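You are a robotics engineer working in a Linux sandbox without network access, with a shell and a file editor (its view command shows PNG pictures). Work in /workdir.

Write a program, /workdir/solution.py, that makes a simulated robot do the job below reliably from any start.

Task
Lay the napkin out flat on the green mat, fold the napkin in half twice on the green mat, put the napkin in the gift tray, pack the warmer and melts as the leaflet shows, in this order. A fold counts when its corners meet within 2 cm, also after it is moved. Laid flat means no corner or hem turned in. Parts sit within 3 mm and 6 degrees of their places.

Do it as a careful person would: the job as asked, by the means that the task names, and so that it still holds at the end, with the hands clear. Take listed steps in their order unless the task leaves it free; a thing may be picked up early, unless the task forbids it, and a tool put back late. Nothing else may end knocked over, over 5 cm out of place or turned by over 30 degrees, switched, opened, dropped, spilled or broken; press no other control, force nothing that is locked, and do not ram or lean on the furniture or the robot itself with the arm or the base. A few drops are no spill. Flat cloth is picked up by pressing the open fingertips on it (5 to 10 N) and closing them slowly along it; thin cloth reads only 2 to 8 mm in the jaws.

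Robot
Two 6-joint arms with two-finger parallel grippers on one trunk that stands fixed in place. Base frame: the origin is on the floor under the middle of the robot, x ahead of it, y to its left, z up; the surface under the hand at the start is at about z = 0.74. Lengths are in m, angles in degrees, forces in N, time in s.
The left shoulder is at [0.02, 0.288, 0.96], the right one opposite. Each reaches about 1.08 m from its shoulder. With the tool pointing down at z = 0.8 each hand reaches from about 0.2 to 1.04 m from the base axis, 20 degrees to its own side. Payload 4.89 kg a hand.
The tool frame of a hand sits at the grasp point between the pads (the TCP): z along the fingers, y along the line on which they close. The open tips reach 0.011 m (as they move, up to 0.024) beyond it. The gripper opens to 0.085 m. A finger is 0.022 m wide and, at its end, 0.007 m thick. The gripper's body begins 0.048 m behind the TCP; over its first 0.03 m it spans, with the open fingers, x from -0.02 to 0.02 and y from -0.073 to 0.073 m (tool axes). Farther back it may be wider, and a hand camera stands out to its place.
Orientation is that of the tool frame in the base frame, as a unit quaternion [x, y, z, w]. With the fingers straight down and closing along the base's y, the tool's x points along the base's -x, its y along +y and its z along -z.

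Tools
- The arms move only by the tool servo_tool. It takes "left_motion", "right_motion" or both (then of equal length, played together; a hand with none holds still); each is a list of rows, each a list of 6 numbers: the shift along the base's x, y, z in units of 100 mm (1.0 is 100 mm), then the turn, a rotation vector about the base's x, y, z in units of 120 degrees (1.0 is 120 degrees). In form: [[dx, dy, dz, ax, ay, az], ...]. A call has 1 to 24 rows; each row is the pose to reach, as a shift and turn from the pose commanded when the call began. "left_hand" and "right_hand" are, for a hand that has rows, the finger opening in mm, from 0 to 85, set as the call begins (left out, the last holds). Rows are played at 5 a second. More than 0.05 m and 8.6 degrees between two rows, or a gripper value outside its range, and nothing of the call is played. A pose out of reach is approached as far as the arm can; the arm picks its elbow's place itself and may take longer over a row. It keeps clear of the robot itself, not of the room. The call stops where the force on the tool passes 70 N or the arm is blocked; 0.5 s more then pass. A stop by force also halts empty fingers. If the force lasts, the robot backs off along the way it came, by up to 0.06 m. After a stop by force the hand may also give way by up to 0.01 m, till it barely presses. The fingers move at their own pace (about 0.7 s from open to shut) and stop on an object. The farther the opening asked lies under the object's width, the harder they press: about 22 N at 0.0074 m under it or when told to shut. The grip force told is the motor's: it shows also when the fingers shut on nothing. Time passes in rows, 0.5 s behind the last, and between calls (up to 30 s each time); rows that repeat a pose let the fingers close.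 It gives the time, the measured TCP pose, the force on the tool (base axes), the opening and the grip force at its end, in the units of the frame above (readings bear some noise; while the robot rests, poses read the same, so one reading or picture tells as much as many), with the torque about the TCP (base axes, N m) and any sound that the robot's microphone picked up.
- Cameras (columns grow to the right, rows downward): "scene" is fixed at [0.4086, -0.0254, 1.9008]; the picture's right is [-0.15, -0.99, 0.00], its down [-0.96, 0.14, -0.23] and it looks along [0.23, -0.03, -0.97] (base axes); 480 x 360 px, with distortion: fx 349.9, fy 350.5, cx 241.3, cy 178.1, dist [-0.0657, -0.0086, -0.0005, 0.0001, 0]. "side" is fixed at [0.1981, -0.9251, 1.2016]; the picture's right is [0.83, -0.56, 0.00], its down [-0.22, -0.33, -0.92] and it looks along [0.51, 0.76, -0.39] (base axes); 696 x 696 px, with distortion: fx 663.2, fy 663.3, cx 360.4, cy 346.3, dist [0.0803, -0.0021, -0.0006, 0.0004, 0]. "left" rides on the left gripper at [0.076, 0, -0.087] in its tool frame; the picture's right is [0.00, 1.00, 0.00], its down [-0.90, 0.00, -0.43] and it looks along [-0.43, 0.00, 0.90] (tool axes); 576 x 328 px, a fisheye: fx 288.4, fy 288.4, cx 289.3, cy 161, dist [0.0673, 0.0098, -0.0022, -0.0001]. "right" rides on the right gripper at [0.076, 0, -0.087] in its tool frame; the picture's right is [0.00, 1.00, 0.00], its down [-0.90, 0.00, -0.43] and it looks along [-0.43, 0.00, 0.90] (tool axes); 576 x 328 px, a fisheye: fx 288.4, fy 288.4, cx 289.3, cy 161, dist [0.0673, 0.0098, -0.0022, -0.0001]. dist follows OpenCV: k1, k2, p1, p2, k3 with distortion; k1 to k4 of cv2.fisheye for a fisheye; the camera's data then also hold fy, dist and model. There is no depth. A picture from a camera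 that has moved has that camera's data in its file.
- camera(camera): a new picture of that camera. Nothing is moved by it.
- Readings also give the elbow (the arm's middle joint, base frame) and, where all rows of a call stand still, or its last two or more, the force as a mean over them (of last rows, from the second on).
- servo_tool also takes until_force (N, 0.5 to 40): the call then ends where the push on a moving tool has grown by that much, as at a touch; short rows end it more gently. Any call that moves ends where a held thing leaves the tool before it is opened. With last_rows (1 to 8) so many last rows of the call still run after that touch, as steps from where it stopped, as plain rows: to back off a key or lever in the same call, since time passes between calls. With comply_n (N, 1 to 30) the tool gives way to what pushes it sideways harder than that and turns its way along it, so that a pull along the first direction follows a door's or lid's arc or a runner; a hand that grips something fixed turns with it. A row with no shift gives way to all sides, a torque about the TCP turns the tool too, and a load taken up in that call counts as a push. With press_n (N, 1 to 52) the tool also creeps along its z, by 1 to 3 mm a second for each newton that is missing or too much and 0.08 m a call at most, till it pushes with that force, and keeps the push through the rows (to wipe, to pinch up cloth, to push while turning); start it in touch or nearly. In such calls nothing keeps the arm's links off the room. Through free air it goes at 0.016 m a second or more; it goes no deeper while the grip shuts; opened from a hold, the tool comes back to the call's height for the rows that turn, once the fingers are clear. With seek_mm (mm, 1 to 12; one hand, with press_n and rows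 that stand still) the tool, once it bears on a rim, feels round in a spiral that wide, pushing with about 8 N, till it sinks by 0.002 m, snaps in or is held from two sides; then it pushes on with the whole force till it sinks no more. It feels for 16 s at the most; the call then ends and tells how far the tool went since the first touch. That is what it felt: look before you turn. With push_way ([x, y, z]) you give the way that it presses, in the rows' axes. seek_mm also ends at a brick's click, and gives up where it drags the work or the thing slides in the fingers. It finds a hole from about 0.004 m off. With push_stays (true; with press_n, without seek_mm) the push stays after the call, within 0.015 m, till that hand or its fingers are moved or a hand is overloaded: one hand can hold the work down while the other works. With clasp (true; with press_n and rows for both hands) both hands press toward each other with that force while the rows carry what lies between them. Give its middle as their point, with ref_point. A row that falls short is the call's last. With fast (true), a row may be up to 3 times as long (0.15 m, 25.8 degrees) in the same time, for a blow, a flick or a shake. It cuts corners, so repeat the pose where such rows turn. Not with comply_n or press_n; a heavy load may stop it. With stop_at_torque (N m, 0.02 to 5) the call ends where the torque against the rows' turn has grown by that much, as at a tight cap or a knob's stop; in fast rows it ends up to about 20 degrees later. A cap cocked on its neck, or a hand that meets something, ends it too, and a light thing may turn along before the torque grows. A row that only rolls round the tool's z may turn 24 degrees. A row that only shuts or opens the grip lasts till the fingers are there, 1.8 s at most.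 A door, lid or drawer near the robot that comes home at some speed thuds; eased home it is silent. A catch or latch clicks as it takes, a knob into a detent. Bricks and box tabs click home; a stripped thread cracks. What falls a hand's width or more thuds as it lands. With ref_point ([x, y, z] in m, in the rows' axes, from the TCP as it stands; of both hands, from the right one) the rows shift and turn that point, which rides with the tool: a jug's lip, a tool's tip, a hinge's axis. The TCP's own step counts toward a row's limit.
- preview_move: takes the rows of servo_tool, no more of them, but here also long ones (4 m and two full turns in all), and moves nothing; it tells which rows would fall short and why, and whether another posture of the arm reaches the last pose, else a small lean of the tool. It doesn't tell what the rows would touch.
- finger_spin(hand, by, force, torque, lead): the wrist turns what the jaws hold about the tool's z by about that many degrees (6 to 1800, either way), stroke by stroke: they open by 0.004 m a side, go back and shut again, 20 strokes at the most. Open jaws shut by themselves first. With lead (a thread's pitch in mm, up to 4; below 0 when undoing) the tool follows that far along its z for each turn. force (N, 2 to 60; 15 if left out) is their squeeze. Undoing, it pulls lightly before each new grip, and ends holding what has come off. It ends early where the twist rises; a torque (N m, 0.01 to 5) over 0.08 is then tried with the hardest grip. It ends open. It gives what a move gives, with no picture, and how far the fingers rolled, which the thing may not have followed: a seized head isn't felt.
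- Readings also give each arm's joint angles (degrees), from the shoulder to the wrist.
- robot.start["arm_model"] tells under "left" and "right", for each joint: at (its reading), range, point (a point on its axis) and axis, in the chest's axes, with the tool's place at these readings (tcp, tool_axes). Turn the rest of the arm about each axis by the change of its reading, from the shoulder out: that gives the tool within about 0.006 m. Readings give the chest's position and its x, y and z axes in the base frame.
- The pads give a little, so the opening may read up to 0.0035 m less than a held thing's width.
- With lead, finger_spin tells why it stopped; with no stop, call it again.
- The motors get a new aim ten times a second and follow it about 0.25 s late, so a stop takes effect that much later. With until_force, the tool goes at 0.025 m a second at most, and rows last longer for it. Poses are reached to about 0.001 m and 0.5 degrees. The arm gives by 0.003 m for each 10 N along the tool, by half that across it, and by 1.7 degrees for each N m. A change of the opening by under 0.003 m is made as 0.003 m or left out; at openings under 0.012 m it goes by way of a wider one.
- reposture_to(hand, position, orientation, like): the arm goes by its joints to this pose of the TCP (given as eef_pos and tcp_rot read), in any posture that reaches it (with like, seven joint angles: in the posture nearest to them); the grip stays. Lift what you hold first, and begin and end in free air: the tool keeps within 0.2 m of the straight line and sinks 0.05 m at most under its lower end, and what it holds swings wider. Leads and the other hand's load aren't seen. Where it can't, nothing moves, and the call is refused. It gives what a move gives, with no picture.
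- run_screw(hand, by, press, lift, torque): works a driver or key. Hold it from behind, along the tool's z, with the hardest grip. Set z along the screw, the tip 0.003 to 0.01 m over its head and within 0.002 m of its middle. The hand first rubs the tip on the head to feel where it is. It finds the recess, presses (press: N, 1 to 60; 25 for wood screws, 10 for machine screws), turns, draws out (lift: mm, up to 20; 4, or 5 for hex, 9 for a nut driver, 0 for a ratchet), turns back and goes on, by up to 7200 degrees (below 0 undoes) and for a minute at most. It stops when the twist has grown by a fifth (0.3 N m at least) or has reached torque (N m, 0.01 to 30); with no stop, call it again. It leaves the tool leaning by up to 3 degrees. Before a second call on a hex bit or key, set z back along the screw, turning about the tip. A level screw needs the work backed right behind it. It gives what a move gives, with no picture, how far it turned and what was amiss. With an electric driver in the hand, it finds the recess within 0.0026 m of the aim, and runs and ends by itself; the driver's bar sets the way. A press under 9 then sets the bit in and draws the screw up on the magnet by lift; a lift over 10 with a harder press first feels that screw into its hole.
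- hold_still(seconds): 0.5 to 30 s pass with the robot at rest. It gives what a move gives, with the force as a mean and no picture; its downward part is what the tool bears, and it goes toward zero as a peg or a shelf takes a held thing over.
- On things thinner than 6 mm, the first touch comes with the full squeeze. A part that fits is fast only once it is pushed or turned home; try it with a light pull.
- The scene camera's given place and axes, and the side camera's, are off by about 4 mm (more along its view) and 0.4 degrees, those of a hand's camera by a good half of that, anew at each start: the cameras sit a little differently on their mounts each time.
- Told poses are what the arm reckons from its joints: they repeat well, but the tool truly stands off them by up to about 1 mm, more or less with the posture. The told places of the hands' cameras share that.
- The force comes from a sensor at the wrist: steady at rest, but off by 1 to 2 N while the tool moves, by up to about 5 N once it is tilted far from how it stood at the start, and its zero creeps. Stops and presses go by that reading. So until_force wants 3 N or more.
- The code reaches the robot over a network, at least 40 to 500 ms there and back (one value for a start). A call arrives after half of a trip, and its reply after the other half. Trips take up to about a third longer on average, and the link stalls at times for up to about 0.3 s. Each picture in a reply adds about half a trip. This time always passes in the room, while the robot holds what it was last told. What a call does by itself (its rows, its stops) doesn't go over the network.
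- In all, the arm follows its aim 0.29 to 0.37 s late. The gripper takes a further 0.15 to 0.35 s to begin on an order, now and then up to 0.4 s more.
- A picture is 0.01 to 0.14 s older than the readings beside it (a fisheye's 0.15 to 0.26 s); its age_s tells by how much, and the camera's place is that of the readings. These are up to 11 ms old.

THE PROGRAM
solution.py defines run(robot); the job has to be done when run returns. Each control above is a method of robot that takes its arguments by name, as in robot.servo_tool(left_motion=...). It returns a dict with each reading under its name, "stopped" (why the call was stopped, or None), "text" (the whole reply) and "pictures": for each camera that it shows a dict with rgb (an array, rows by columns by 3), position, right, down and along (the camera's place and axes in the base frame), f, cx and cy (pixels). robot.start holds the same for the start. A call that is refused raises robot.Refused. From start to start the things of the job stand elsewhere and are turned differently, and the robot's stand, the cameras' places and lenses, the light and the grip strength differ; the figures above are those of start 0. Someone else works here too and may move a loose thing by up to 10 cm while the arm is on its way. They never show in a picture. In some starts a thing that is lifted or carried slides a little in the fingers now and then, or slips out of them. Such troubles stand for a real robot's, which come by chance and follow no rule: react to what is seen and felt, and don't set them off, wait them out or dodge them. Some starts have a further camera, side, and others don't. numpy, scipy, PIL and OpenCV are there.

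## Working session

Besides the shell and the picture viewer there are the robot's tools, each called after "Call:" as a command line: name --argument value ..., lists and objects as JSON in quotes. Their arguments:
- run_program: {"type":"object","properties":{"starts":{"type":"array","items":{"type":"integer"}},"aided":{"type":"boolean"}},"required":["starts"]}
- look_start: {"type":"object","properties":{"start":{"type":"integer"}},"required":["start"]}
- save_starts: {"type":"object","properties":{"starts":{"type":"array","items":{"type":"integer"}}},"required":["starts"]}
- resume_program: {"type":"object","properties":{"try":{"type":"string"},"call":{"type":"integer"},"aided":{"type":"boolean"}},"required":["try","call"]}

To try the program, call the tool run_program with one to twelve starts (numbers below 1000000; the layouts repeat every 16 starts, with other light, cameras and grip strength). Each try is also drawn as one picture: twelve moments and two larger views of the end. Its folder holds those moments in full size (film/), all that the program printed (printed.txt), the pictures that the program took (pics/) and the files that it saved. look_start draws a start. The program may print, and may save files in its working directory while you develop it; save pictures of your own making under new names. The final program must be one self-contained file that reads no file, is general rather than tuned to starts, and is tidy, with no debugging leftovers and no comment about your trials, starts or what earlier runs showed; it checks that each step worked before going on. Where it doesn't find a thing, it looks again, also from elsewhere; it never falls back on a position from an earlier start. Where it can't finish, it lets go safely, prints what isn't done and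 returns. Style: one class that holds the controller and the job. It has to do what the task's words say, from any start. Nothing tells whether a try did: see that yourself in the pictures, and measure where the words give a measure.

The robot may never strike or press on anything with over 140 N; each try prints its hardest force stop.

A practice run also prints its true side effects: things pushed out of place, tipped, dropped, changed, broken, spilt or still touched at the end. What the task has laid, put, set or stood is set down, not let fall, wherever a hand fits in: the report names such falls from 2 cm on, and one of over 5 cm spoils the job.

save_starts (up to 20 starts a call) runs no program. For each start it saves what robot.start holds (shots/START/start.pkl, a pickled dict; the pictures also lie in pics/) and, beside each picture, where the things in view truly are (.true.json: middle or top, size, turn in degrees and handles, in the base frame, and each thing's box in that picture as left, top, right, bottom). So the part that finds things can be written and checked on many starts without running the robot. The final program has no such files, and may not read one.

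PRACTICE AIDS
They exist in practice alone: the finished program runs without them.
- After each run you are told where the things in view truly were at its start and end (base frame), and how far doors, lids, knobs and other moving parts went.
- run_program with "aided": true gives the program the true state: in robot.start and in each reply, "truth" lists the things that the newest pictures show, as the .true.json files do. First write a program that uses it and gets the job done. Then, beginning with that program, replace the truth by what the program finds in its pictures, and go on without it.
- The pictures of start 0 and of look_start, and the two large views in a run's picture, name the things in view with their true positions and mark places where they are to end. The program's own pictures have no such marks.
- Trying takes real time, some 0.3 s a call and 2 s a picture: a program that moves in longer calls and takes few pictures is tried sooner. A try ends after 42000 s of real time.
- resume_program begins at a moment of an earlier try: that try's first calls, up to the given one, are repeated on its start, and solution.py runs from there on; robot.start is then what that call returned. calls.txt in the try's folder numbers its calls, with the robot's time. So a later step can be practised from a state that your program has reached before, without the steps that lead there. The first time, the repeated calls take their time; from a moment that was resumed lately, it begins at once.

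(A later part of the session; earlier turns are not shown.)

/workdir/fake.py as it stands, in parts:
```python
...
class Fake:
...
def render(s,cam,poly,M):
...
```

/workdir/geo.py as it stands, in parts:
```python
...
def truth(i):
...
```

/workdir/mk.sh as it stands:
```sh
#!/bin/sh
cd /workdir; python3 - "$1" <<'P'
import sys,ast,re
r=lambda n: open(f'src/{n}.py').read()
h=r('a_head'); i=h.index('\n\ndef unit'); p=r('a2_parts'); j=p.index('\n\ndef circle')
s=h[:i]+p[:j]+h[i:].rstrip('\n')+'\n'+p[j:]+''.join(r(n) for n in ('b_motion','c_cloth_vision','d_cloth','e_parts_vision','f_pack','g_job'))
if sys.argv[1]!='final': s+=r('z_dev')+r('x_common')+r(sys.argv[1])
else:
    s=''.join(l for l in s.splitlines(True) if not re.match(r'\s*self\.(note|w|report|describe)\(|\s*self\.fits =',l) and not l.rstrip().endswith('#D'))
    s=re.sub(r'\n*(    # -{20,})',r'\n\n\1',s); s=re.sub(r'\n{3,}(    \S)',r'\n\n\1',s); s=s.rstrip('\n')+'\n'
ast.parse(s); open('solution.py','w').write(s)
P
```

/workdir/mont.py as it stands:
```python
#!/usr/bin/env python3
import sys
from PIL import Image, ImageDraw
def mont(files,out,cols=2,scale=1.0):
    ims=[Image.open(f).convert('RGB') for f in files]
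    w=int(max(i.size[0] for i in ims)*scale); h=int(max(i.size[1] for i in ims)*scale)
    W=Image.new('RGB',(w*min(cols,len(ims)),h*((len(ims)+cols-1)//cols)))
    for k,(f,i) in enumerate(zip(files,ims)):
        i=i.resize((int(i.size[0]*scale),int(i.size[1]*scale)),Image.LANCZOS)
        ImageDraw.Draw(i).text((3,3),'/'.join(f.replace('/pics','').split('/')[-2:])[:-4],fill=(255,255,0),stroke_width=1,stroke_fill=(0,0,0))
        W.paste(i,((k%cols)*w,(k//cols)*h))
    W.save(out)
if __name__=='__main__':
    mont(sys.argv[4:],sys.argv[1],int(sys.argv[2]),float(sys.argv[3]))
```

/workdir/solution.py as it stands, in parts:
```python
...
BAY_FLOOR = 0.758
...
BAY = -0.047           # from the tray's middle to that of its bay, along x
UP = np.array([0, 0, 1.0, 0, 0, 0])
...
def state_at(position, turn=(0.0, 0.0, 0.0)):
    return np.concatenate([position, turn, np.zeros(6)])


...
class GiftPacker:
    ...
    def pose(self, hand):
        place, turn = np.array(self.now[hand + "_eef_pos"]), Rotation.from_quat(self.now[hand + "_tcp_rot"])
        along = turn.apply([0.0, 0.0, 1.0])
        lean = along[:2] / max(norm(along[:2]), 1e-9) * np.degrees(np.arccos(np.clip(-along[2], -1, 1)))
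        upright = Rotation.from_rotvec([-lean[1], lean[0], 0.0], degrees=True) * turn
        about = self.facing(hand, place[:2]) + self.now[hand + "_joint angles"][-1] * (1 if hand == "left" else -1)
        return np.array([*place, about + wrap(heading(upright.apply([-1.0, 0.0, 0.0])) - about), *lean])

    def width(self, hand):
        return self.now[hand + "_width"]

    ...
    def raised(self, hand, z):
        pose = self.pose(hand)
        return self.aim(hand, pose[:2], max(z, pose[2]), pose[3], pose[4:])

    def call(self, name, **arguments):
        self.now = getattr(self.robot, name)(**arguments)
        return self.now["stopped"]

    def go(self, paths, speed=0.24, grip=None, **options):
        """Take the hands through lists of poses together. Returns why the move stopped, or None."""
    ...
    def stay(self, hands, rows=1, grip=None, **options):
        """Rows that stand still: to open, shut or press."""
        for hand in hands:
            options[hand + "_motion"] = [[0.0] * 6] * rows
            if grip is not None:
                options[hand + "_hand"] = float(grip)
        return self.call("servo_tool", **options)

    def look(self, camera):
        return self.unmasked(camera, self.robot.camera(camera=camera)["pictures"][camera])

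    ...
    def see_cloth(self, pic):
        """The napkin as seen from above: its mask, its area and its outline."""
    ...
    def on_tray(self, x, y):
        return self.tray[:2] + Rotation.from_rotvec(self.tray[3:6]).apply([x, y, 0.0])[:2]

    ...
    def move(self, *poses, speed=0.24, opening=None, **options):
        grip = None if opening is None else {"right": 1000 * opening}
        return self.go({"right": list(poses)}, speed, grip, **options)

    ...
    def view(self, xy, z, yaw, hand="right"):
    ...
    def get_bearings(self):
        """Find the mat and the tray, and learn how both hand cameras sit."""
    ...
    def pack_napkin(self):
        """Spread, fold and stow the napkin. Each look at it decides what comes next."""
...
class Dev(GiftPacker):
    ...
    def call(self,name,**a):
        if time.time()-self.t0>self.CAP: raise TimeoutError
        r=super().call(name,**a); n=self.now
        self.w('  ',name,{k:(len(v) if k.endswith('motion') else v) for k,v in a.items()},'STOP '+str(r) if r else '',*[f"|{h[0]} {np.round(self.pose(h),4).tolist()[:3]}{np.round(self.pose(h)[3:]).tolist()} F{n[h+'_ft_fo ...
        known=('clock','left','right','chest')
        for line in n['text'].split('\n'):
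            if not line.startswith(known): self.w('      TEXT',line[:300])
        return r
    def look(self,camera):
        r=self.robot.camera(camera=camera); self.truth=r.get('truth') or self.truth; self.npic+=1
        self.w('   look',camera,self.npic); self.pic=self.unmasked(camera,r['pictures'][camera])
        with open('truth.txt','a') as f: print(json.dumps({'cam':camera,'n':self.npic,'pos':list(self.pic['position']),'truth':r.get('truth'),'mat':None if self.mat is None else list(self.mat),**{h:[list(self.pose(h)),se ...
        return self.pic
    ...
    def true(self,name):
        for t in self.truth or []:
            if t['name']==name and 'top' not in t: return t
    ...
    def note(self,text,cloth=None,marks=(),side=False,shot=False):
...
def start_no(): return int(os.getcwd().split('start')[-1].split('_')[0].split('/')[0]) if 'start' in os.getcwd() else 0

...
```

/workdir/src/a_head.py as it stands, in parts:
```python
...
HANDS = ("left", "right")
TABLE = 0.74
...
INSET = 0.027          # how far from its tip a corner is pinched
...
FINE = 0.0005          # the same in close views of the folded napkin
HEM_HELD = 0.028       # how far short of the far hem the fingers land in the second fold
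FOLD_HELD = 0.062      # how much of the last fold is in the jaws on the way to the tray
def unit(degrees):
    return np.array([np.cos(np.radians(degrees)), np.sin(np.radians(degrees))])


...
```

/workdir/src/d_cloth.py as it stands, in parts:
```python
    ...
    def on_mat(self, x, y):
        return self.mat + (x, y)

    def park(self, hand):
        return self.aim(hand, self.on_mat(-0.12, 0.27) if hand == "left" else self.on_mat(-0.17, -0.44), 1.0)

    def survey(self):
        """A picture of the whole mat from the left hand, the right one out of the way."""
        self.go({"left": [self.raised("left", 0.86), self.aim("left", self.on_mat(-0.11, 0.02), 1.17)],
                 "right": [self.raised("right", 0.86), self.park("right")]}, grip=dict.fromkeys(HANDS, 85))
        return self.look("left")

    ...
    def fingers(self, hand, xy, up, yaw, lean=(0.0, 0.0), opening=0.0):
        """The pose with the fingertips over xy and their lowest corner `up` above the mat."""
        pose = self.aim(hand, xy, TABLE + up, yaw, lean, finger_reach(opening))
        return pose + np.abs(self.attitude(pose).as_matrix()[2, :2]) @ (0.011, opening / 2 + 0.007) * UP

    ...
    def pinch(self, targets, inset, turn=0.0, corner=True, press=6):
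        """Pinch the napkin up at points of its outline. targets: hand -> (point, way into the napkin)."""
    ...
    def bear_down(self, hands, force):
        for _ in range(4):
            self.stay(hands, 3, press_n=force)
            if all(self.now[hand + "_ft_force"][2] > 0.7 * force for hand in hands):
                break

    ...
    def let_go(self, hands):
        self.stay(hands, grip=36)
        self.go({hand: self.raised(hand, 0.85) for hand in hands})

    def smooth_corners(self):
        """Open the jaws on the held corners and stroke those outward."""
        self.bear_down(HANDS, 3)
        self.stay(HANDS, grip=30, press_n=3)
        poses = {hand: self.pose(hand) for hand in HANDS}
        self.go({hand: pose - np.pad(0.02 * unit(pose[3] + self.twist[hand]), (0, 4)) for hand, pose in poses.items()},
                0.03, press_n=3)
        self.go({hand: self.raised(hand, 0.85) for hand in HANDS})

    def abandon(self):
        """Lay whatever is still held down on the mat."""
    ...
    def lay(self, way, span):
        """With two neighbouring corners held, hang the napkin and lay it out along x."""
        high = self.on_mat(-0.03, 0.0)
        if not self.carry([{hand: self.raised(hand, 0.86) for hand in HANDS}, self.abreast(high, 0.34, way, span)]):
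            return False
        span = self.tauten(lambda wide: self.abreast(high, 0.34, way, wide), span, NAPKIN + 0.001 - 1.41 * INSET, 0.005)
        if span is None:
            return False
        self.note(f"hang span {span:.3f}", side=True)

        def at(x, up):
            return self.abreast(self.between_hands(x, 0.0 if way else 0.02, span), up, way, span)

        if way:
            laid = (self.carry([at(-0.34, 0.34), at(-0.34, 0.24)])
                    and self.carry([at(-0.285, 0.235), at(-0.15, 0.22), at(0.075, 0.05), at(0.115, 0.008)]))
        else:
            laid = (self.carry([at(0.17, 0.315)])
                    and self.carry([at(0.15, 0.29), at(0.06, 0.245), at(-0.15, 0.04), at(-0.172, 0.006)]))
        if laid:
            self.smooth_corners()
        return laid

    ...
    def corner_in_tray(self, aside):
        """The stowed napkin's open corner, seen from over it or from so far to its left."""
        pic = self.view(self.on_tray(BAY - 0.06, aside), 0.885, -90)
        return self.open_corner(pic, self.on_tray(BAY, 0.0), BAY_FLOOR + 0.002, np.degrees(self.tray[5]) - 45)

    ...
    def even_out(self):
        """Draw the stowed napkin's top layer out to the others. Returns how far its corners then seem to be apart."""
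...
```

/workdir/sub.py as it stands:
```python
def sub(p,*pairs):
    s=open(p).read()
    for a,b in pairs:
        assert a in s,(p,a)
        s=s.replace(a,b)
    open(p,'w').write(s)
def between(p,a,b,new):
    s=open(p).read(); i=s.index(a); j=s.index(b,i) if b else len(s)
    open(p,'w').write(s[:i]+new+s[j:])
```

```bash
cd /workdir; cat src/e_parts_vision.py src/a2_parts.py; ls runs/056_start120/pics | tail -12
```

```text
    # ------------------------------------------------------------------ seeing the tray and the parts

    def on_tray(self, x, y):
        return self.tray[:2] + Rotation.from_rotvec(self.tray[3:6]).apply([x, y, 0.0])[:2]

    def spot_tray(self, pic):
        """The state of the tray: the oblong that is warmer in colour than all around it."""
        cell = 0.002
        xy = grid(self.mat + (-0.06, -0.42), 0.36, 0.4, cell)
        rgb, seen = top_view(pic, xy, RIM)
        red, yellow = tints(cv2.GaussianBlur(rgb, (0, 0), 0.7))
        warmth = np.where(seen, np.clip(red + yellow, 0.0, 0.6) * (red > -0.05), 0.25).astype(np.float32)
        local, best = grid((0, 0), 0.21, 0.21, cell), (0.08, None)
        for yaw in np.arange(-24, 25, 1.5):
            beyond = (np.abs(local @ np.column_stack([unit(yaw), unit(yaw + 90)])) - TRAY / 2).max(-1)
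            inside, outside = (beyond > -0.012) & (beyond < 0), (beyond > 0) & (beyond < 0.012)
            score = cv2.filter2D(warmth, -1, np.float32(inside / inside.sum() - outside / outside.sum()))
            if score.max() > best[0]:
                best = (score.max(), state_at([*xy.reshape(-1, 2)[np.argmax(score)], 0.0], [0, 0, np.radians(yaw)]))
        if best[1] is None:
            return None
        shape = sockets(name for name in PARTS if name not in self.packed)
        state, share = shape.fit([pic], shape.snap([pic], best[1], 0.024), [0.01, 0.01, 0, 0, 0, 0.03])
        return state if share > 0.5 else None

    @staticmethod
    def spot(name, pic, centre, half, z=None, white=False):
        """Where a picture shows a blob like the part, on the level of its middle. None if nowhere."""
        part, cell = PARTS[name]._replace(hue=None) if white else PARTS[name], 0.0015
        radius, z = part.radius, BOARD + part.half if z is None else z
        xy = grid(centre, half[0] + 2 * radius, half[1] + 2 * radius, cell)
        rgb, seen = top_view(pic, xy, z)
        alike = np.float32(likeness(part, cv2.GaussianBlur(rgb, (0, 0), 0.7)) * seen)
        alike = cv2.morphologyEx(alike, cv2.MORPH_CLOSE, disc(0.8 * radius / cell))
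        out = norm(grid((0, 0), 2 * radius, 2 * radius, cell)) / radius
        inside, around = out < 1.05, (out > 1.3) & (out < 1.9)
        score = cv2.filter2D(alike, -1, np.float32(inside / inside.sum() - 1.3 * around / around.sum()))
        score[(np.abs(xy - centre) > half).any(-1)] = 0.0
        if score.max() < 0.22:
            return None
        peak = xy.reshape(-1, 2)[np.argmax(score)]
        return np.append(xy[(score > 0.9 * score.max()) & (norm(xy - peak) < radius)].mean(0), z)

    def stance(self, name, pics, near):
        """How a part stands or lies, from pictures of two places. None if they do not bear it out."""
        part = PARTS[name]
        spots = [self.spot(name, pic, near[:2], (0.06, 0.06), near[2]) for pic in pics]
        coloured = [spot for spot in spots if spot is not None]
        if name == "tealight" and len(coloured) == 1:
            spots = [self.spot(name, pic, coloured[0][:2], (0.02, 0.02), near[2], white=True) if spot is None else spot
                     for spot, pic in zip(spots, pics)]
        if any(spot is None for spot in spots):
            return None
        rays = [(spot - pic["position"]) / norm(spot - pic["position"]) for spot, pic in zip(spots, pics)]
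        across = [np.eye(3) - np.outer(ray, ray) for ray in rays]
        middle = np.linalg.solve(sum(across), sum(plane @ spot for plane, spot in zip(across, spots)))
        shape, spread = body(part), [0.01, 0.01, 0.01, 0.3, 0.3]
        half, fits = part.half, []
        for z in (BOARD + half, middle[2], middle[2] - half):
            fits.append(shape.fit(pics, shape.snap(pics, state_at([*middle[:2], z]), 0.01), spread))
        state, share = max(fits, key=lambda fit: fit[1])
        if share < 0.6 or tilt_of(state) > 6 or abs(state[2] - half - BOARD) > 0.003:
            turns = [np.radians(tilt) * np.append(unit(way), 0.0) for tilt in (40, 90) for way in range(0, 360, 45)]
            fits += [shape.fit(pics, state_at(middle, turn), spread, (6, 4, 2.5, 1.5)) for turn in turns]
            state, share = max(fits, key=lambda fit: fit[1] + 0.04 * (tilt_of(fit[0]) < 8))
        self.fits = fits
        if share < 0.35:
            return None
        ends = (state, upended(state))
        if tilt_of(state) > 60 and name == "tealight":
            return max(ends, key=lambda end: (np.mean(coloured, 0) - end[:3]) @ axis_of(end))
        if tilt_of(state) > 60 and name.endswith("melt"):
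            return min(ends, key=partial(self.outline_misfit, name, pics))
        return state

    @staticmethod
    def outline_misfit(name, pics, state):
        """How badly a part's outline in the pictures suits a state, whatever its place and the blur."""
        part, ways = PARTS[name], unit(np.arange(0, 360, 7.5))
        solid, outlines = body(part).solid, []
        for pic in pics:
            size = norm(np.ptp(Shape.pixels(pic, solid, state), axis=0)) / 2
            offsets = grid((0, 0), size, size, 0.25)
            rgb = sample(np.float32(pic["rgb"]), project(pic, state[:3]) + offsets)
            colour = (rgb @ [[1, 0], [-1, 1], [0, -1]]) @ unit(part.hue) / (rgb.sum(-1) + 60)
            level = 0.3 * np.median(colour[norm(offsets) < size / 2]) + 0.7 * np.median(colour[norm(offsets) > size])
            outlines.append((offsets[largest(colour > level)] @ ways).max(0))
        slack = np.column_stack([*ways, np.ones(ways.shape[1])])

        def misses(turn):
            turned = state_at(state[:3], (Rotation.from_rotvec(turn) * Rotation.from_rotvec(state[3:6])).as_rotvec())
            off = np.array([(Shape.pixels(pic, solid, turned) @ ways).max(0) for pic in pics]).T - np.transpose(outlines)
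            return np.append(off - slack @ np.linalg.lstsq(slack, off, rcond=None)[0], 5 * turn)

        return optimize.least_squares(misses, np.zeros(3)).cost
BOARD = 0.752
BLOCK = 0.772          # the top of the tray's socket block
RIM = 0.778
BAY_FLOOR = 0.758
TRAY = np.array([0.317, 0.222])
BAY = -0.047           # from the tray's middle to that of its bay, along x
UP = np.array([0, 0, 1.0, 0, 0, 0])


# profile and rims: circles (radius, height); hue and vivid: see likeness; seat: from the tray's middle;
# mouth: the circle (radius, z) that the part goes into; hold: the fingertips' height on the part.
class Part(namedtuple("Part", "profile rims hue vivid seat mouth hold")):
    radius = property(lambda self: max(self.profile)[0])
    half = property(lambda self: self.profile[-1][1] / 2)


MELT = ([(0.0138, 0.0), (0.0145, 0.001), (0.0145, 0.0178), (0.012, 0.021)], [(0.0145, 0.018)])
PARTS = {
    "tealight": Part([(0.019, 0.0), (0.019, 0.017)], [(0.019, 0.017)], 84, 0.55,
                     (0.105, 0.0548, 0.758), (0.0296, BLOCK), 0.011),
    "warmer": Part([(0.029, 0.0), (0.029, 0.0576)], [(0.029, 0.0576), (0.0244, 0.0576)], 183, 0.2,
                   (0.105, 0.0548, 0.765), (0.0296, BLOCK), 0.03),
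    "dish": Part([(0.024, 0.0), (0.0292, 0.008), (0.0292, 0.021)], [(0.0292, 0.021)], None, 0.0,
                 (0.105, 0.0548, 0.816), (0.0291, 0.8226), 0.009),
    "red melt": Part(*MELT, 1, 0.7, (0.105, 0.0548, 0.826), (0.0292, 0.837), 0.012),
    "purple melt": Part(*MELT, -55, 0.45, (0.1304, -0.0718, 0.765), (0.0157, BLOCK), 0.009),
    "orange melt": Part(*MELT, 59, 0.6, (0.1304, -0.0201, 0.765), (0.0157, BLOCK), 0.009),
    "green melt": Part(*MELT, 132, 0.35, (0.0796, -0.0718, 0.765), (0.0157, BLOCK), 0.009),
    "pink melt": Part(*MELT, -20, 0.3, (0.0796, -0.0201, 0.765), (0.0157, BLOCK), 0.009),
}


def circle(radius, z, x=0.0, y=0.0):
    return np.column_stack([radius * unit(np.arange(0, 360, 7.5)).T + (x, y), np.full(48, z)])


def nudged(pic, error):
    """The picture with its camera shifted and turned a little, in the camera's own axes."""
    axes = np.array([pic["right"], pic["down"], pic["along"]])
    right, down, along = Rotation.from_rotvec(error[3:]).as_matrix() @ axes
    return dict(pic, position=pic["position"] + error[:3] @ axes, right=right, down=down, along=along)


def finger_reach(opening):
    """How far the fingertips stand beyond the TCP."""
    return 0.057 * np.sqrt(1 - (opening / 0.114 - 0.096) ** 2) - 0.0322


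def hand_boxes(opening):
    """Points on boxes, in the tool frame: three round each finger, one round the body, one round the camera."""
    half, tip = opening / 2, finger_reach(opening)
    boxes = [((-x, x), side * (half + np.array(y)), z) for side in (-1, 1) for x, y, z in (
        (0.011, (0.0, 0.008), (-0.03, tip)), (0.016, (0.0, 0.016), (-0.04, tip - 0.02)),
        (0.02, (0.0, 0.032), (-0.06, tip - 0.034)))]
    boxes += [((-0.035, 0.035), (-0.066, 0.066), (-0.1, -0.05)), ((0.05, 0.1), (-0.025, 0.025), (-0.11, -0.07))]
    return [np.stack(np.meshgrid(*(np.linspace(*ends, 3) for ends in box)), -1).reshape(-1, 3) for box in boxes]


def sample(image, pixels):
    pixels = pixels.astype(np.float32)
    return cv2.remap(image, pixels[..., 0], pixels[..., 1], cv2.INTER_LINEAR)


def likeness(part, rgb):
    """From 0 to 1: how well colours suit a part, by their hue and vividness, or by being white."""
    red, yellow = tints(rgb)
    vivid, hue = np.hypot(red, yellow - 0.07), np.degrees(np.arctan2(yellow - 0.07, red))
    if part.hue is None:
        return np.clip((rgb[..., 2] - 120) / 80, 0, 1) * np.clip((0.3 - vivid) / 0.12, 0, 1)
    return np.exp(-0.5 * (wrap(hue - part.hue) / 11) ** 2) * np.clip((vivid - part.vivid) / 0.15, 0, 1)


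class Shape:
    """Circles that bound a solid, and circles that show as edges, to be fitted to pictures.

    A state is the shape's position, its rotation vector and six numbers by which the camera is nudged.
    """

    def __init__(self, solid, rims):
        self.solid = np.concatenate(solid) if solid else None
        self.rims = rims

    @staticmethod
    def pixels(pic, points, state):
        return project(nudged(pic, state[6:]), Rotation.from_rotvec(state[3:6]).apply(points) + state[:3])

    def edges(self, pic, state):
        """The points of the shape that lie on edges in a picture, and the normals of these edges."""
        loops = []
        if self.solid is not None:
            uv = self.pixels(pic, self.solid, state)
            hull = cv2.convexHull(uv.astype(np.float32), returnPoints=False).ravel()
            hull = np.append(hull, hull[0])
            run = np.append(0.0, np.cumsum(norm(np.diff(uv[hull], axis=0))))
            stops = np.linspace(0.0, run[-1], 64, endpoint=False)
            loops.append(np.column_stack([np.interp(stops, run, column) for column in self.solid[hull].T]))
        eye = Rotation.from_rotvec(state[3:6]).inv().apply(pic["position"] - state[:3])
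        loops += [rim for rim in self.rims if eye[2] - rim[0, 2] > 0.2 * norm(eye - rim[0])]
        ways = np.concatenate([np.roll(uv, 1, 0) - np.roll(uv, -1, 0)
                               for uv in (self.pixels(pic, loop, state) for loop in loops)])
        return np.concatenate(loops), ways[:, ::-1] * (1, -1) / np.maximum(norm(ways), 1e-9)[:, None]

    @staticmethod
    def contrast(pic, pixels, normals):
        return norm(sample(pic["lab"], pixels + normals) - sample(pic["lab"], pixels - normals))

    def snap(self, pics, state, within):
        """The level shift of a state that puts the edges on the most contrast."""
        shifts = np.pad(grid((0, 0), within, within, 0.001).reshape(-1, 2), ((0, 0), (0, 1)))
        score = np.zeros(len(shifts))
        for pic in pics:
            points, normals = self.edges(pic, state)
            pixels = project(pic, Rotation.from_rotvec(state[3:6]).apply(points) + state[:3] + shifts[:, None])
            score += (np.sqrt(self.contrast(pic, pixels, normals)) * (sample(pic["free"], pixels) == 255)).sum(1)
        return state + np.pad(shifts[np.argmax(score)], (0, 9))

    def fit(self, pics, state, spread, reaches=(4, 2.5, 1.5)):
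        """The state that suits the pictures best, and the share of its edges that they bear out.

        spread tells how far each number of the state may be off; zero keeps it fixed.
        """
        spread, change = np.pad(spread, (0, 12 - len(spread))), np.zeros(12)
        free = spread > 0
        for reach in reaches:
            found, offered = [], 0
            for pic in pics:
                points, normals = self.edges(pic, state + change)
                steps = np.arange(-reach - 1, reach + 1.01, 0.2)
                lines = self.pixels(pic, points, state + change)[:, None] + steps[:, None] * normals[:, None]
                strength = self.contrast(pic, lines, normals[:, None])
                best = np.argmax(strength * (1 - 0.3 * (steps / steps[-1]) ** 2), 1)
                rows = np.arange(len(best))
                shown = (sample(pic["free"], lines) == 255).all(1)
                good = shown & (strength[rows, best] > 3.0) & (np.abs(steps[best]) < reach + 0.7)
                found.append((pic, points[good], normals[good], lines[rows, best][good]))
                offered += shown.sum()
            if sum(len(entry[1]) for entry in found) < 20:
                return state, 0.0

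            def misses(scaled):
                change[free] = scaled * spread[free]
                off = np.concatenate([((self.pixels(pic, points, state + change) - seen) * normals).sum(1)
                                      for pic, points, normals, seen in found if len(points)])
                return np.append(off / (0.25 + off ** 2) ** 0.25, scaled)

            result = optimize.least_squares(misses, change[free] / spread[free], max_nfev=12)
            off = misses(result.x)[:-free.sum()]
        return state + change, np.exp(-(off / 0.9) ** 4).sum() / offered


def body(part, sunk=0.0):
    """The shape of a part about its middle, without what is sunk into a socket."""
    return Shape([circle(radius, max(z, sunk) - part.half) for radius, z in part.profile],
                 [circle(radius, z - part.half) for radius, z in part.rims])


def sockets(names):
    return Shape([], [circle(*PARTS[name].mouth, *PARTS[name].seat[:2]) for name in names if PARTS[name].mouth[1] == BLOCK])


def state_at(position, turn=(0.0, 0.0, 0.0)):
    return np.concatenate([position, turn, np.zeros(6)])


def axis_of(state):
    return Rotation.from_rotvec(state[3:6]).apply([0.0, 0.0, 1.0])


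def upended(state):
    return state_at(state[:3], (Rotation.from_rotvec(state[3:6]) * Rotation.from_rotvec([np.pi, 0.0, 0.0])).as_rotvec())


def tilt_of(state):
    return np.degrees(np.arccos(np.clip(axis_of(state)[2], -1, 1)))


513_right.json
513_right.png
516_right.json
516_right.png
519_right.json
519_right.png
522_right.json
522_right.png
525_right.json
525_right.png
528_right.json
528_right.png
```

```bash
cd /workdir; ls runs/056_start120/pics | grep png | tail -8; python3 mont.py v/a.png 2 1.6 $(ls runs/056_start120/pics/*.png | tail -7 | head -4); python3 - <<'P'
import json
L=[json.loads(l) for l in open('runs/056_start120/truth.txt')]
print([t for t in L[-3]['truth'] if 'tealight' in t['name']])
P
```

```text
501_right.png
510_right.png
513_right.png
516_right.png
519_right.png
522_right.png
525_right.png
528_right.png
[{'name': 'beeswax tealight', 'centre': [0.691, -0.137, 0.774], 'size': [0.038, 0.038, 0.024], 'yaw': 40.0, 'tilt': 138, 'foot_top_z': [0.748, 0.8]}]
```

View /workdir/v/a.png

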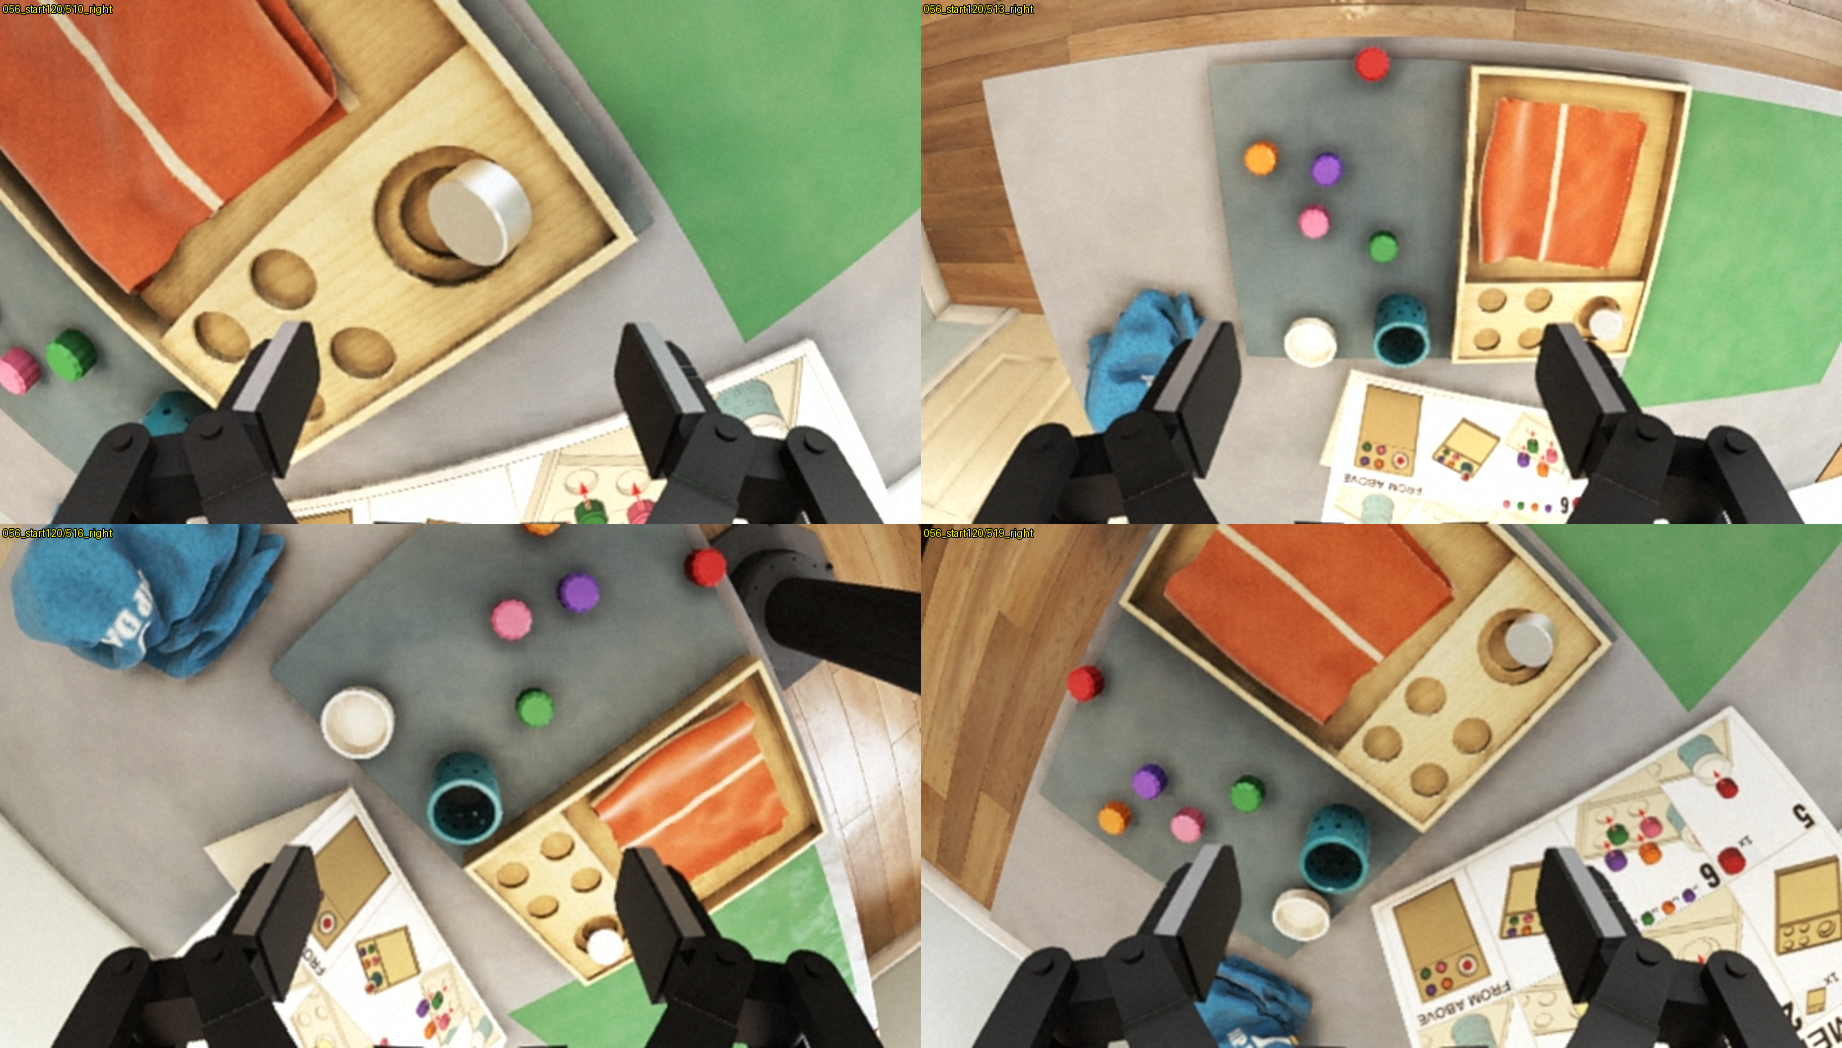

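```bash
cd /workdir; cat > z2.py <<'P'
import sys,re,ast,glob,numpy as np
# corners (L1..L4) relative to L1 through fold 2: dx,dy,z
keys=sys.argv[2].split(',')
for d in sorted(glob.glob(f'runs/{sys.argv[1]}_*')):
    order=None; row=None; var=''
    for l in open(d+'/log.txt'):
        if 'VAR' in l: var=l.split('VAR')[1].strip()
        m=re.match(r'\[\d+s c([\d.]+)\] N(\d+) (.*?) ?(area [\d.]+)? ?TRUE open (\S+) top (\S+) (\[\[.*\]\])',l)
        if not m: continue
        t=m.group(3); C=np.array(ast.literal_eval(m.group(7)),float)
        if t.startswith('SEEN 0'):
            i=np.argsort(C[:,0]); n=i[:2][np.argsort(C[i[:2],1])]; fa=i[2:][np.argsort(C[i[2:],1])]; order=[fa[0],fa[1],n[1],n[0]]
        if order is None: continue
        C=C[order]; f=lambda v,z:'%3d,%3d,%2d'%(v[0],v[1],z)
        if t.startswith('SEEN 1'): row=f"{d[-3:]} {var} N{m.group(2):3} L2 {f(C[1]-C[0],C[1,2])} (z1 {C[0,2]:.0f}) near {f(C[2]-C[3],C[2,2])}"; continue
        if row is None: continue
        k=t.split()[0]
        if k=='swept' and 'w ' not in row: row+=' w '+'/'.join('%.1f'%(1000*float(x)) for x in t.split()[1:3])
        if k in keys: row+=f" |{k[:4]} "+f(C[2]-C[0],C[2,2])+' ;'+f(C[3]-C[0],C[3,2])
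        if k=='SEEN': print(row); row=None
P
python3 z2.py 056 down,opened,brushed
```

```text
113  N11  L2  -4,  8, 1 (z1 1) near  -2,  3, 9 w 2.8/3.1 |down -34,  3,25 ;-32,  0,13 |open -26, -1,24 ;-23,  0,17 |brus  18,  7, 2 ;  6,  6,13 |brus  18,  7, 3 ;  6,  7,13
114  N11  L2  -1,  3,11 (z1 1) near   2,  5, 3 w 5.3/9.9 |down -67,  4,14 ;-57,  3,14 |open -63, -4,20 ;-62, -2,19 |brus  -2,  9,15 ;-10,  3,16 |brus   0,  9,13 ; -8,  3,13
115  N11  L2   0,  7, 2 (z1 1) near   2,  4, 4 w 2.8/2.0 |down -39, -4,21 ;-38,-11,17 |open -38, -4,26 ;-31,-11,27 |brus  -1,  1,23 ;  7,-22,13 |brus  15,  8,14 ; 11,-20,11
115  N36  L2  -7,  8, 6 (z1 1) near   1,  3, 4 w 2.8/4.4 |down -32,  3,26 ;-36, -2,14 |open -21,  4,19 ;-24,  0,19 |brus  13,  4,10 ;  5,  3,15 |brus  13,  4, 9 ;  9,  1,15
116  N13  L2   7,  6, 5 (z1 1) near  12,  4, 4 w 7.0/3.3 |down -32, -4,23 ;-32, -7,21 |open -25,-12,30 ;-38, -2,17 |brus   1, -2, 7 ;-16,  6,14 |brus   7, -3, 3 ; -2,  3,13
117  N81  L2 -13,  1, 5 (z1 8) near -17, 17,16 w 2.4/2.4 |down -34,  6,30 ;-32,-16,36 |open -40,-13,40 ;-22,-13,31 |brus  16,  2,16 ; -9,  1,12 |brus  22,  3, 4 ; 11,  0, 3
118  N13  L2   9,  7, 8 (z1 1) near  19,  1,13 w 2.4/8.9 |down -25, -7,39 ;-40, -3,16 |open -11,-10,36 ;-34,-11,28 |brus   8, -1, 1 ;  4,  0,13 |brus   8, -1, 1 ;  4,  0,13
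119  N17  L2 -15, -6,23 (z1 1) near  -1,  4, 8 w 2.6/2.9 |down -42, -2,23 ;-44, -4,16 |open -30, -2,26 ;-32, -4,29 |brus  -8, -4,26 ;-20,  0,29 |brus  -3, -2,21 ; -5,  1,23
120  N11  L2  -1,  3, 9 (z1 1) near   1,  5, 3 w 6.0/3.2 |down -35,  4,52 ;-36, -2,25 |open -14, -2,40 ;-37, -2,18 |brus  16,  2, 3 ;-34, -1,18 |brus  17,  1, 3 ;  9, -3, 5
120  N32  L2  15, 26, 1 (z1 8) near   0, 13,17 w 9.6/3.2 |down -27, 11,49 ;-22, -6,28 |open   0,  9,37 ;-10, -8,19 |brus  17, 23, 1 ; 18,  1, 3 |brus  12, 26, 1 ; 25,  3, 1
120  N54  L2  12,  8,22 (z1 0) near   8,  2, 4 w 4.0/10.0 |down -16,  0,36 ;-15,  5,23 |open   4, -1,26 ;-41,  8,27 |brus  19, 11,11 ; 13, 18,14 |brus  19, 11,11 ; 14, 17,14
121  N15  L2  -2,  5, 9 (z1 2) near   2,  1, 1 w 4.4/3.2 |down -36,-13,23 ;-38, -6,20 |open -27,-18,24 ;-35,-10,31 |brus   6,-13,15 ; -1,-10,29 |brus  16, -7,10 ; 19, -3,13
122  N11  L2   4,  7, 1 (z1 1) near   6,  9, 6 w 9.5/2.5 |down -27, -5,39 ;-75,-43, 4 |open -16,  4,14 ;-76,-44, 3 |brus  -3,  1,11 ;-76,-42, 3 |brus   0,  1, 9 ;-76,-42, 3
122  N38  L2 -19, -7,26 (z1 1) near  -4,  5, 9 w 2.8/5.3 |down -49, -3,32 ;-50, -5,22 |open -34, -8,43 ;-45, -3,23 |brus   3, -2,11 ;-10, -1,10 |brus   5,  0, 8 ; -9, -2,11
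122  N76  L2  -8,  5, 2 (z1 6) near   1,  3, 1 w 2.8/2.5 |down -33,  4,26 ;-35,  0,14 |open -22,  3,22 ;-25, -4,24 |brus   5,  4,18 ;  2,  1,15 |brus  10,  3,13 ; 11,  1,13
123  N13  L2  -2,  6, 1 (z1 1) near   1,  7,11 w 2.3/2.9 |down -43,  3,29 ;-38,  3,13 |open -39, -1,13 ;-30,  4,16 |brus  16,  5, 8 ;  3,  8,13 |brus  16,  5, 8 ;  7,  7,13
123  N50  L2   3,  5,10 (z1 3) near  10,  9, 1 w 4.1/8.7 |down -35, -5,33 ;-35,-13,33 |open -14, -7,29 ;-19, -9,31 |brus   3,  3, 7 ; -3,  2,15 |brus   3,  3, 7 ; -3,  2,16
124  N19  L2   0, -2,19 (z1 5) near   4,  5,10 w 2.7/3.2 |down -28,-23,39 ;-29, -6,24 |open -15,-20,44 ;-15, -9,41 |brus  25, -5, 1 ; 27, -7, 6 |brus  26, -4, 1 ; 27, -6, 5
```

```bash
cd /workdir; python3 - <<'P'
from sub import sub
sub('src/a_head.py',("HEM_HELD = 0.028 ","HEM_HELD = 0.033 "))
sub('src/d_cloth.py',('''    def smooth_corners(self):
        """Open the jaws on the held corners and stroke those outward."""
        self.bear_down(HANDS, 3)
        self.stay(HANDS, grip=30, press_n=3)
        poses = {hand: self.pose(hand) for hand in HANDS}''','''    def smooth_corners(self, hands):
        """Open the jaws on the held corners and stroke those outward."""
        self.bear_down(hands, 3)
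        self.stay(hands, grip=30, press_n=3)
        poses = {hand: self.pose(hand) for hand in hands}'''),
('''        self.go({hand: self.raised(hand, 0.85) for hand in HANDS})

    def abandon''','''        self.go({hand: self.raised(hand, 0.85) for hand in hands})

    def abandon'''),("self.smooth_corners()","self.smooth_corners(HANDS)"))
P
cat > src/run37.py <<'P'
def run(robot):
    c=Dev(robot); c.fits=[]; c.CAP=1560; j=start_no(); c.leeway=lambda: 1.25
    var={113:'C',114:'B',115:'C',116:'F',118:'C',120:'B',121:'F',122:'C',123:'B',119:'F'}.get(j,'CBF'[j%3]); c.w('VAR',var)
    def corners(): return np.array(c.true('napkin')['own_corners'])
    def hem(corner,kind):
        turn=np.degrees(c.tray[5]); along,left=unit(turn),unit(turn+90)
        def at(out,up,opening=0.0,lean=0.0):
            return c.fingers('right',corner+0.009*along+out*left,BAY_FLOOR-TABLE+up,turn,-lean*left,opening)
        if (corner-c.on_tray(BAY,0.0))@left>0.086 or (corner-c.on_tray(BAY,0.0))@along<-0.097: c.note('hem noroom'); return
        if kind=='C':
            c.move(at(-0.002,0.05,0.024),opening=0.024); c.move(at(-0.002,0.0045,0.024),speed=0.12)
            c.stay(['right'],grip=0); c.look('right'); c.note(f"hem C shut {c.width('right')}")
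            c.move(at(-0.015,0.025,0,10),at(-0.05,0.046,0,42),speed=0.08); c.look('right'); c.note(f"hem C peeled {c.width('right')}",side=True)
            c.move(at(-0.015,0.025,0,22),at(-0.002,0.004,0,12),speed=0.08); c.look('right'); c.note('hem C back')
            c.stay(['right'],grip=14); c.move(at(0.008,0.03,0.014,12),at(0.008,0.06,0.014),speed=0.08)
        else:
            w=0.022 if kind=='B' else 0.038; o=-w/2-0.0035
            c.move(at(o-0.006,0.05,w),opening=w); c.move(at(o-0.004,0.017,w),at(o+0.004,0.011,w),at(o+0.008,0.004,w),speed=0.06)
            c.bear_down(['right'],7); c.look('right'); c.note('hem '+kind+' pressed')
            def still(opening):
                d=5*(c.width('right')-max(opening,0.004))*-left
                c.call('servo_tool',right_motion=[[*d.tolist(),0.0,0.0,0.0,0.0]],right_hand=1000*opening,press_n=7)
            still(0.0); c.look('right'); c.note(f"hem {kind} shut {c.width('right')}")
            still(w if kind=='B' else 0.026); c.look('right'); c.note('hem '+kind+' open')
            c.move(c.pose('right')+0.05*UP,speed=0.12)
    even=c.even_out
    def trial():
        a=even()
        for kind in (var,'C' if var!='C' else 'B'):
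            ends=c.corner_in_tray(0.0); c.note('hem before')
            if ends is None or corners()[:,2].max()<BAY_FLOOR+0.009: break
            hem(ends[1],kind); c.corner_in_tray(0.07); c.corner_in_tray(0.0); c.note('hem after '+kind)
        raise TimeoutError
    c.even_out=trial
    turn_over=c.turn_over; fixed=[]
    def fix(cloth):
        k=c.corners(cloth)
        if not fixed:
            for i in (0,3): c.view(k[i]['tip']-(0.0,0.06),0.93,-90,'left'); c.note(f'over{i}')
        C=corners(); far=C[np.argsort(C[:,0])[2:]]
        if far[:,2].max()>TABLE+0.012 and not fixed:
            fixed.append(1); c.note('fix before')
            ok=c.pinch({'left':(k[3]['tip'],k[3]['inward'])},INSET,press=9); c.look('left'); c.note(f"fix pinched {ok} {c.width('left')}")
            if ok: c.smooth_corners(['left'])
            c.view(k[3]['tip']-(0.0,0.06),0.93,-90,'left'); c.note('fix after'); return True
        fixed.clear()
        return turn_over(cloth)
    c.turn_over=fix
    try: c.get_bearings() and c.pack_napkin()
    except TimeoutError: print('cap')
P
./mk.sh run37; cat > t11.py <<'P'
import sys,os,numpy as np,fake,importlib.util
sp=importlib.util.spec_from_file_location('s','/workdir/solution.py'); S=importlib.util.module_from_spec(sp); sp.loader.exec_module(S)
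M=np.array([.648,.148]); HALF=[[-.19,.05],[-.19,-.112],[.145,-.112],[.145,.05]]
for j in (113,114,116):
    os.chdir('/workdir'); f=fake.Fake(8,None); os.makedirs(f'/tmp/f/start{j}',exist_ok=True); os.chdir(f'/tmp/f/start{j}')
    f.pics=lambda s,cam: fake.render(s,cam,HALF,M)
    def gb(c): c.mat=M; c.tray=S.state_at([*c.on_mat(-0.066,-0.355),0.0]); return True
    S.Dev.get_bearings=gb; S.Dev.true=lambda c,n: dict(lies_open=1,top_z=0,own_corners=[[.8,.2,.775]]*4)
    S.Dev.corner_in_tray=lambda c,a: np.array([c.on_tray(S.BAY-0.08,0.08),c.on_tray(S.BAY-0.08,0.072)])
    def pn(c):
        cl=c.see_cloth(c.survey()); c.turn_over(cl); c.go({'left':c.park('left')}); c.even_out()
    S.Dev.pack_napkin=pn; S.run(f)
    os.system("grep -E 'VAR| N[0-9]|SHORT' log.txt | sed 's/TRUE.*//' | cut -c1-100 | tr '\n' ' '; echo")
os.system("tail -22 /tmp/f/start113/log.txt | cut -c1-170")
P
python3 t11.py
```

```text
[0s c0.0] VAR C [0s c5.7] N1 over0   [0s c8.9] N2 over3   [0s c8.9] N3 fix before   [0s c25.5] N4 fix pinched False 0.036   [0s c28.7] N5 fix after   [0s c32.0] N6 even 6 h0 shift [0. 5.]   [0s c32.0] N7 hem before   [1s c36.1] N8 hem C shut 0.002   [1s c38.2] N9 hem C peeled 0.002   [1s c39.9] N10 hem C back   [1s c42.5] N11 hem after C   [1s c42.5] N12 hem before   [1s c46.6] N13 hem B pressed   [1s c47.5] N14 hem B shut 0.002   [1s c48.4] N15 hem B open   [1s c49.9] N16 hem after B   
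[0s c0.0] VAR B [0s c5.7] N1 over0   [0s c8.9] N2 over3   [0s c8.9] N3 fix before   [0s c25.5] N4 fix pinched False 0.036   [0s c28.7] N5 fix after   [0s c32.0] N6 even 6 h0 shift [0. 5.]   [0s c32.0] N7 hem before   [0s c37.1] N8 hem B pressed   [0s c38.0] N9 hem B shut 0.002   [1s c38.9] N10 hem B open   [1s c40.4] N11 hem after B   [1s c40.4] N12 hem before   [1s c43.5] N13 hem C shut 0.002   [1s c45.6] N14 hem C peeled 0.002   [1s c47.3] N15 hem C back   [1s c49.9] N16 hem after C   
[0s c0.0] VAR F [0s c5.7] N1 over0   [0s c8.9] N2 over3   [0s c8.9] N3 fix before   [0s c25.5] N4 fix pinched False 0.036   [0s c28.7] N5 fix after   [0s c32.0] N6 even 6 h0 shift [0. 5.]   [0s c32.0] N7 hem before   [0s c37.1] N8 hem F pressed   [0s c38.0] N9 hem F shut 0.002   [1s c38.9] N10 hem F open   [1s c40.4] N11 hem after F   [1s c40.4] N12 hem before   [1s c43.5] N13 hem C shut 0.002   [1s c45.6] N14 hem C peeled 0.002   [1s c47.3] N15 hem C back   [1s c49.9] N16 hem after C   
[1s c38.2]    look side 10
[1s c38.2] N9 hem C peeled 0.002  TRUE open 1 top 0 [[152, 52, 35], [152, 52, 35], [152, 52, 35], [152, 52, 35]]
[1s c39.9]    servo_tool {'right_motion': 5}  |r [0.464, -0.1319, 0.7875][-0.0, -0.0, -12.0] F[0, 0, 0] w0.002 g0.1
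[1s c39.9]    look right 11
[1s c39.9] N10 hem C back  TRUE open 1 top 0 [[152, 52, 35], [152, 52, 35], [152, 52, 35], [152, 52, 35]]
[1s c40.8]    servo_tool {'right_motion': 1, 'right_hand': 14.0}  |r [0.464, -0.1319, 0.7875][-0.0, -0.0, -12.0] F[0, 0, 0] w0.014 g0.1
[1s c42.5]    servo_tool {'right_motion': 5}  |r [0.464, -0.127, 0.8428][0.0, 0.0, -0.0] F[0, 0, 0] w0.014 g0.1
[1s c42.5] N11 hem after C  TRUE open 1 top 0 [[152, 52, 35], [152, 52, 35], [152, 52, 35], [152, 52, 35]]
[1s c42.5] N12 hem before  TRUE open 1 top 0 [[152, 52, 35], [152, 52, 35], [152, 52, 35], [152, 52, 35]]
[1s c43.4]    servo_tool {'right_motion': 1, 'right_hand': 22.0}  |r [0.464, -0.1555, 0.8325][-0.0, -0.0, -0.0] F[0, 0, 0] w0.022 g0.1
[1s c45.3]    servo_tool {'right_motion': 6}  |r [0.464, -0.1415, 0.7865][-0.0, 0.0, -0.0] F[0, 0, 0] w0.022 g0.1
[1s c46.6]    servo_tool {'press_n': 7, 'right_motion': 3}  |r [0.464, -0.1415, 0.7865][-0.0, 0.0, -0.0] F[0, 0, 7] w0.022 g0.1
[1s c46.6]    look right 12
[1s c46.6] N13 hem B pressed  TRUE open 1 top 0 [[152, 52, 35], [152, 52, 35], [152, 52, 35], [152, 52, 35]]
[1s c47.5]    servo_tool {'right_motion': 1, 'right_hand': 0.0, 'press_n': 7}  |r [0.464, -0.1505, 0.7865][-0.0, 0.0, -0.0] F[0, 0, 7] w0.002 g0.1
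[1s c47.5]    look right 13
[1s c47.5] N14 hem B shut 0.002  TRUE open 1 top 0 [[152, 52, 35], [152, 52, 35], [152, 52, 35], [152, 52, 35]]
[1s c48.4]    servo_tool {'right_motion': 1, 'right_hand': 22.0, 'press_n': 7}  |r [0.464, -0.1405, 0.7865][-0.0, 0.0, -0.0] F[0, 0, 7] w0.022 g0.1
[1s c48.4]    look right 14
[1s c48.4] N15 hem B open  TRUE open 1 top 0 [[152, 52, 35], [152, 52, 35], [152, 52, 35], [152, 52, 35]]
[1s c49.9]    servo_tool {'right_motion': 4}  |r [0.464, -0.1405, 0.8365][-0.0, 0.0, -0.0] F[0, 0, 0] w0.022 g0.1
[1s c49.9] N16 hem after B  TRUE open 1 top 0 [[152, 52, 35], [152, 52, 35], [152, 52, 35], [152, 52, 35]]
cap
cap
cap
```

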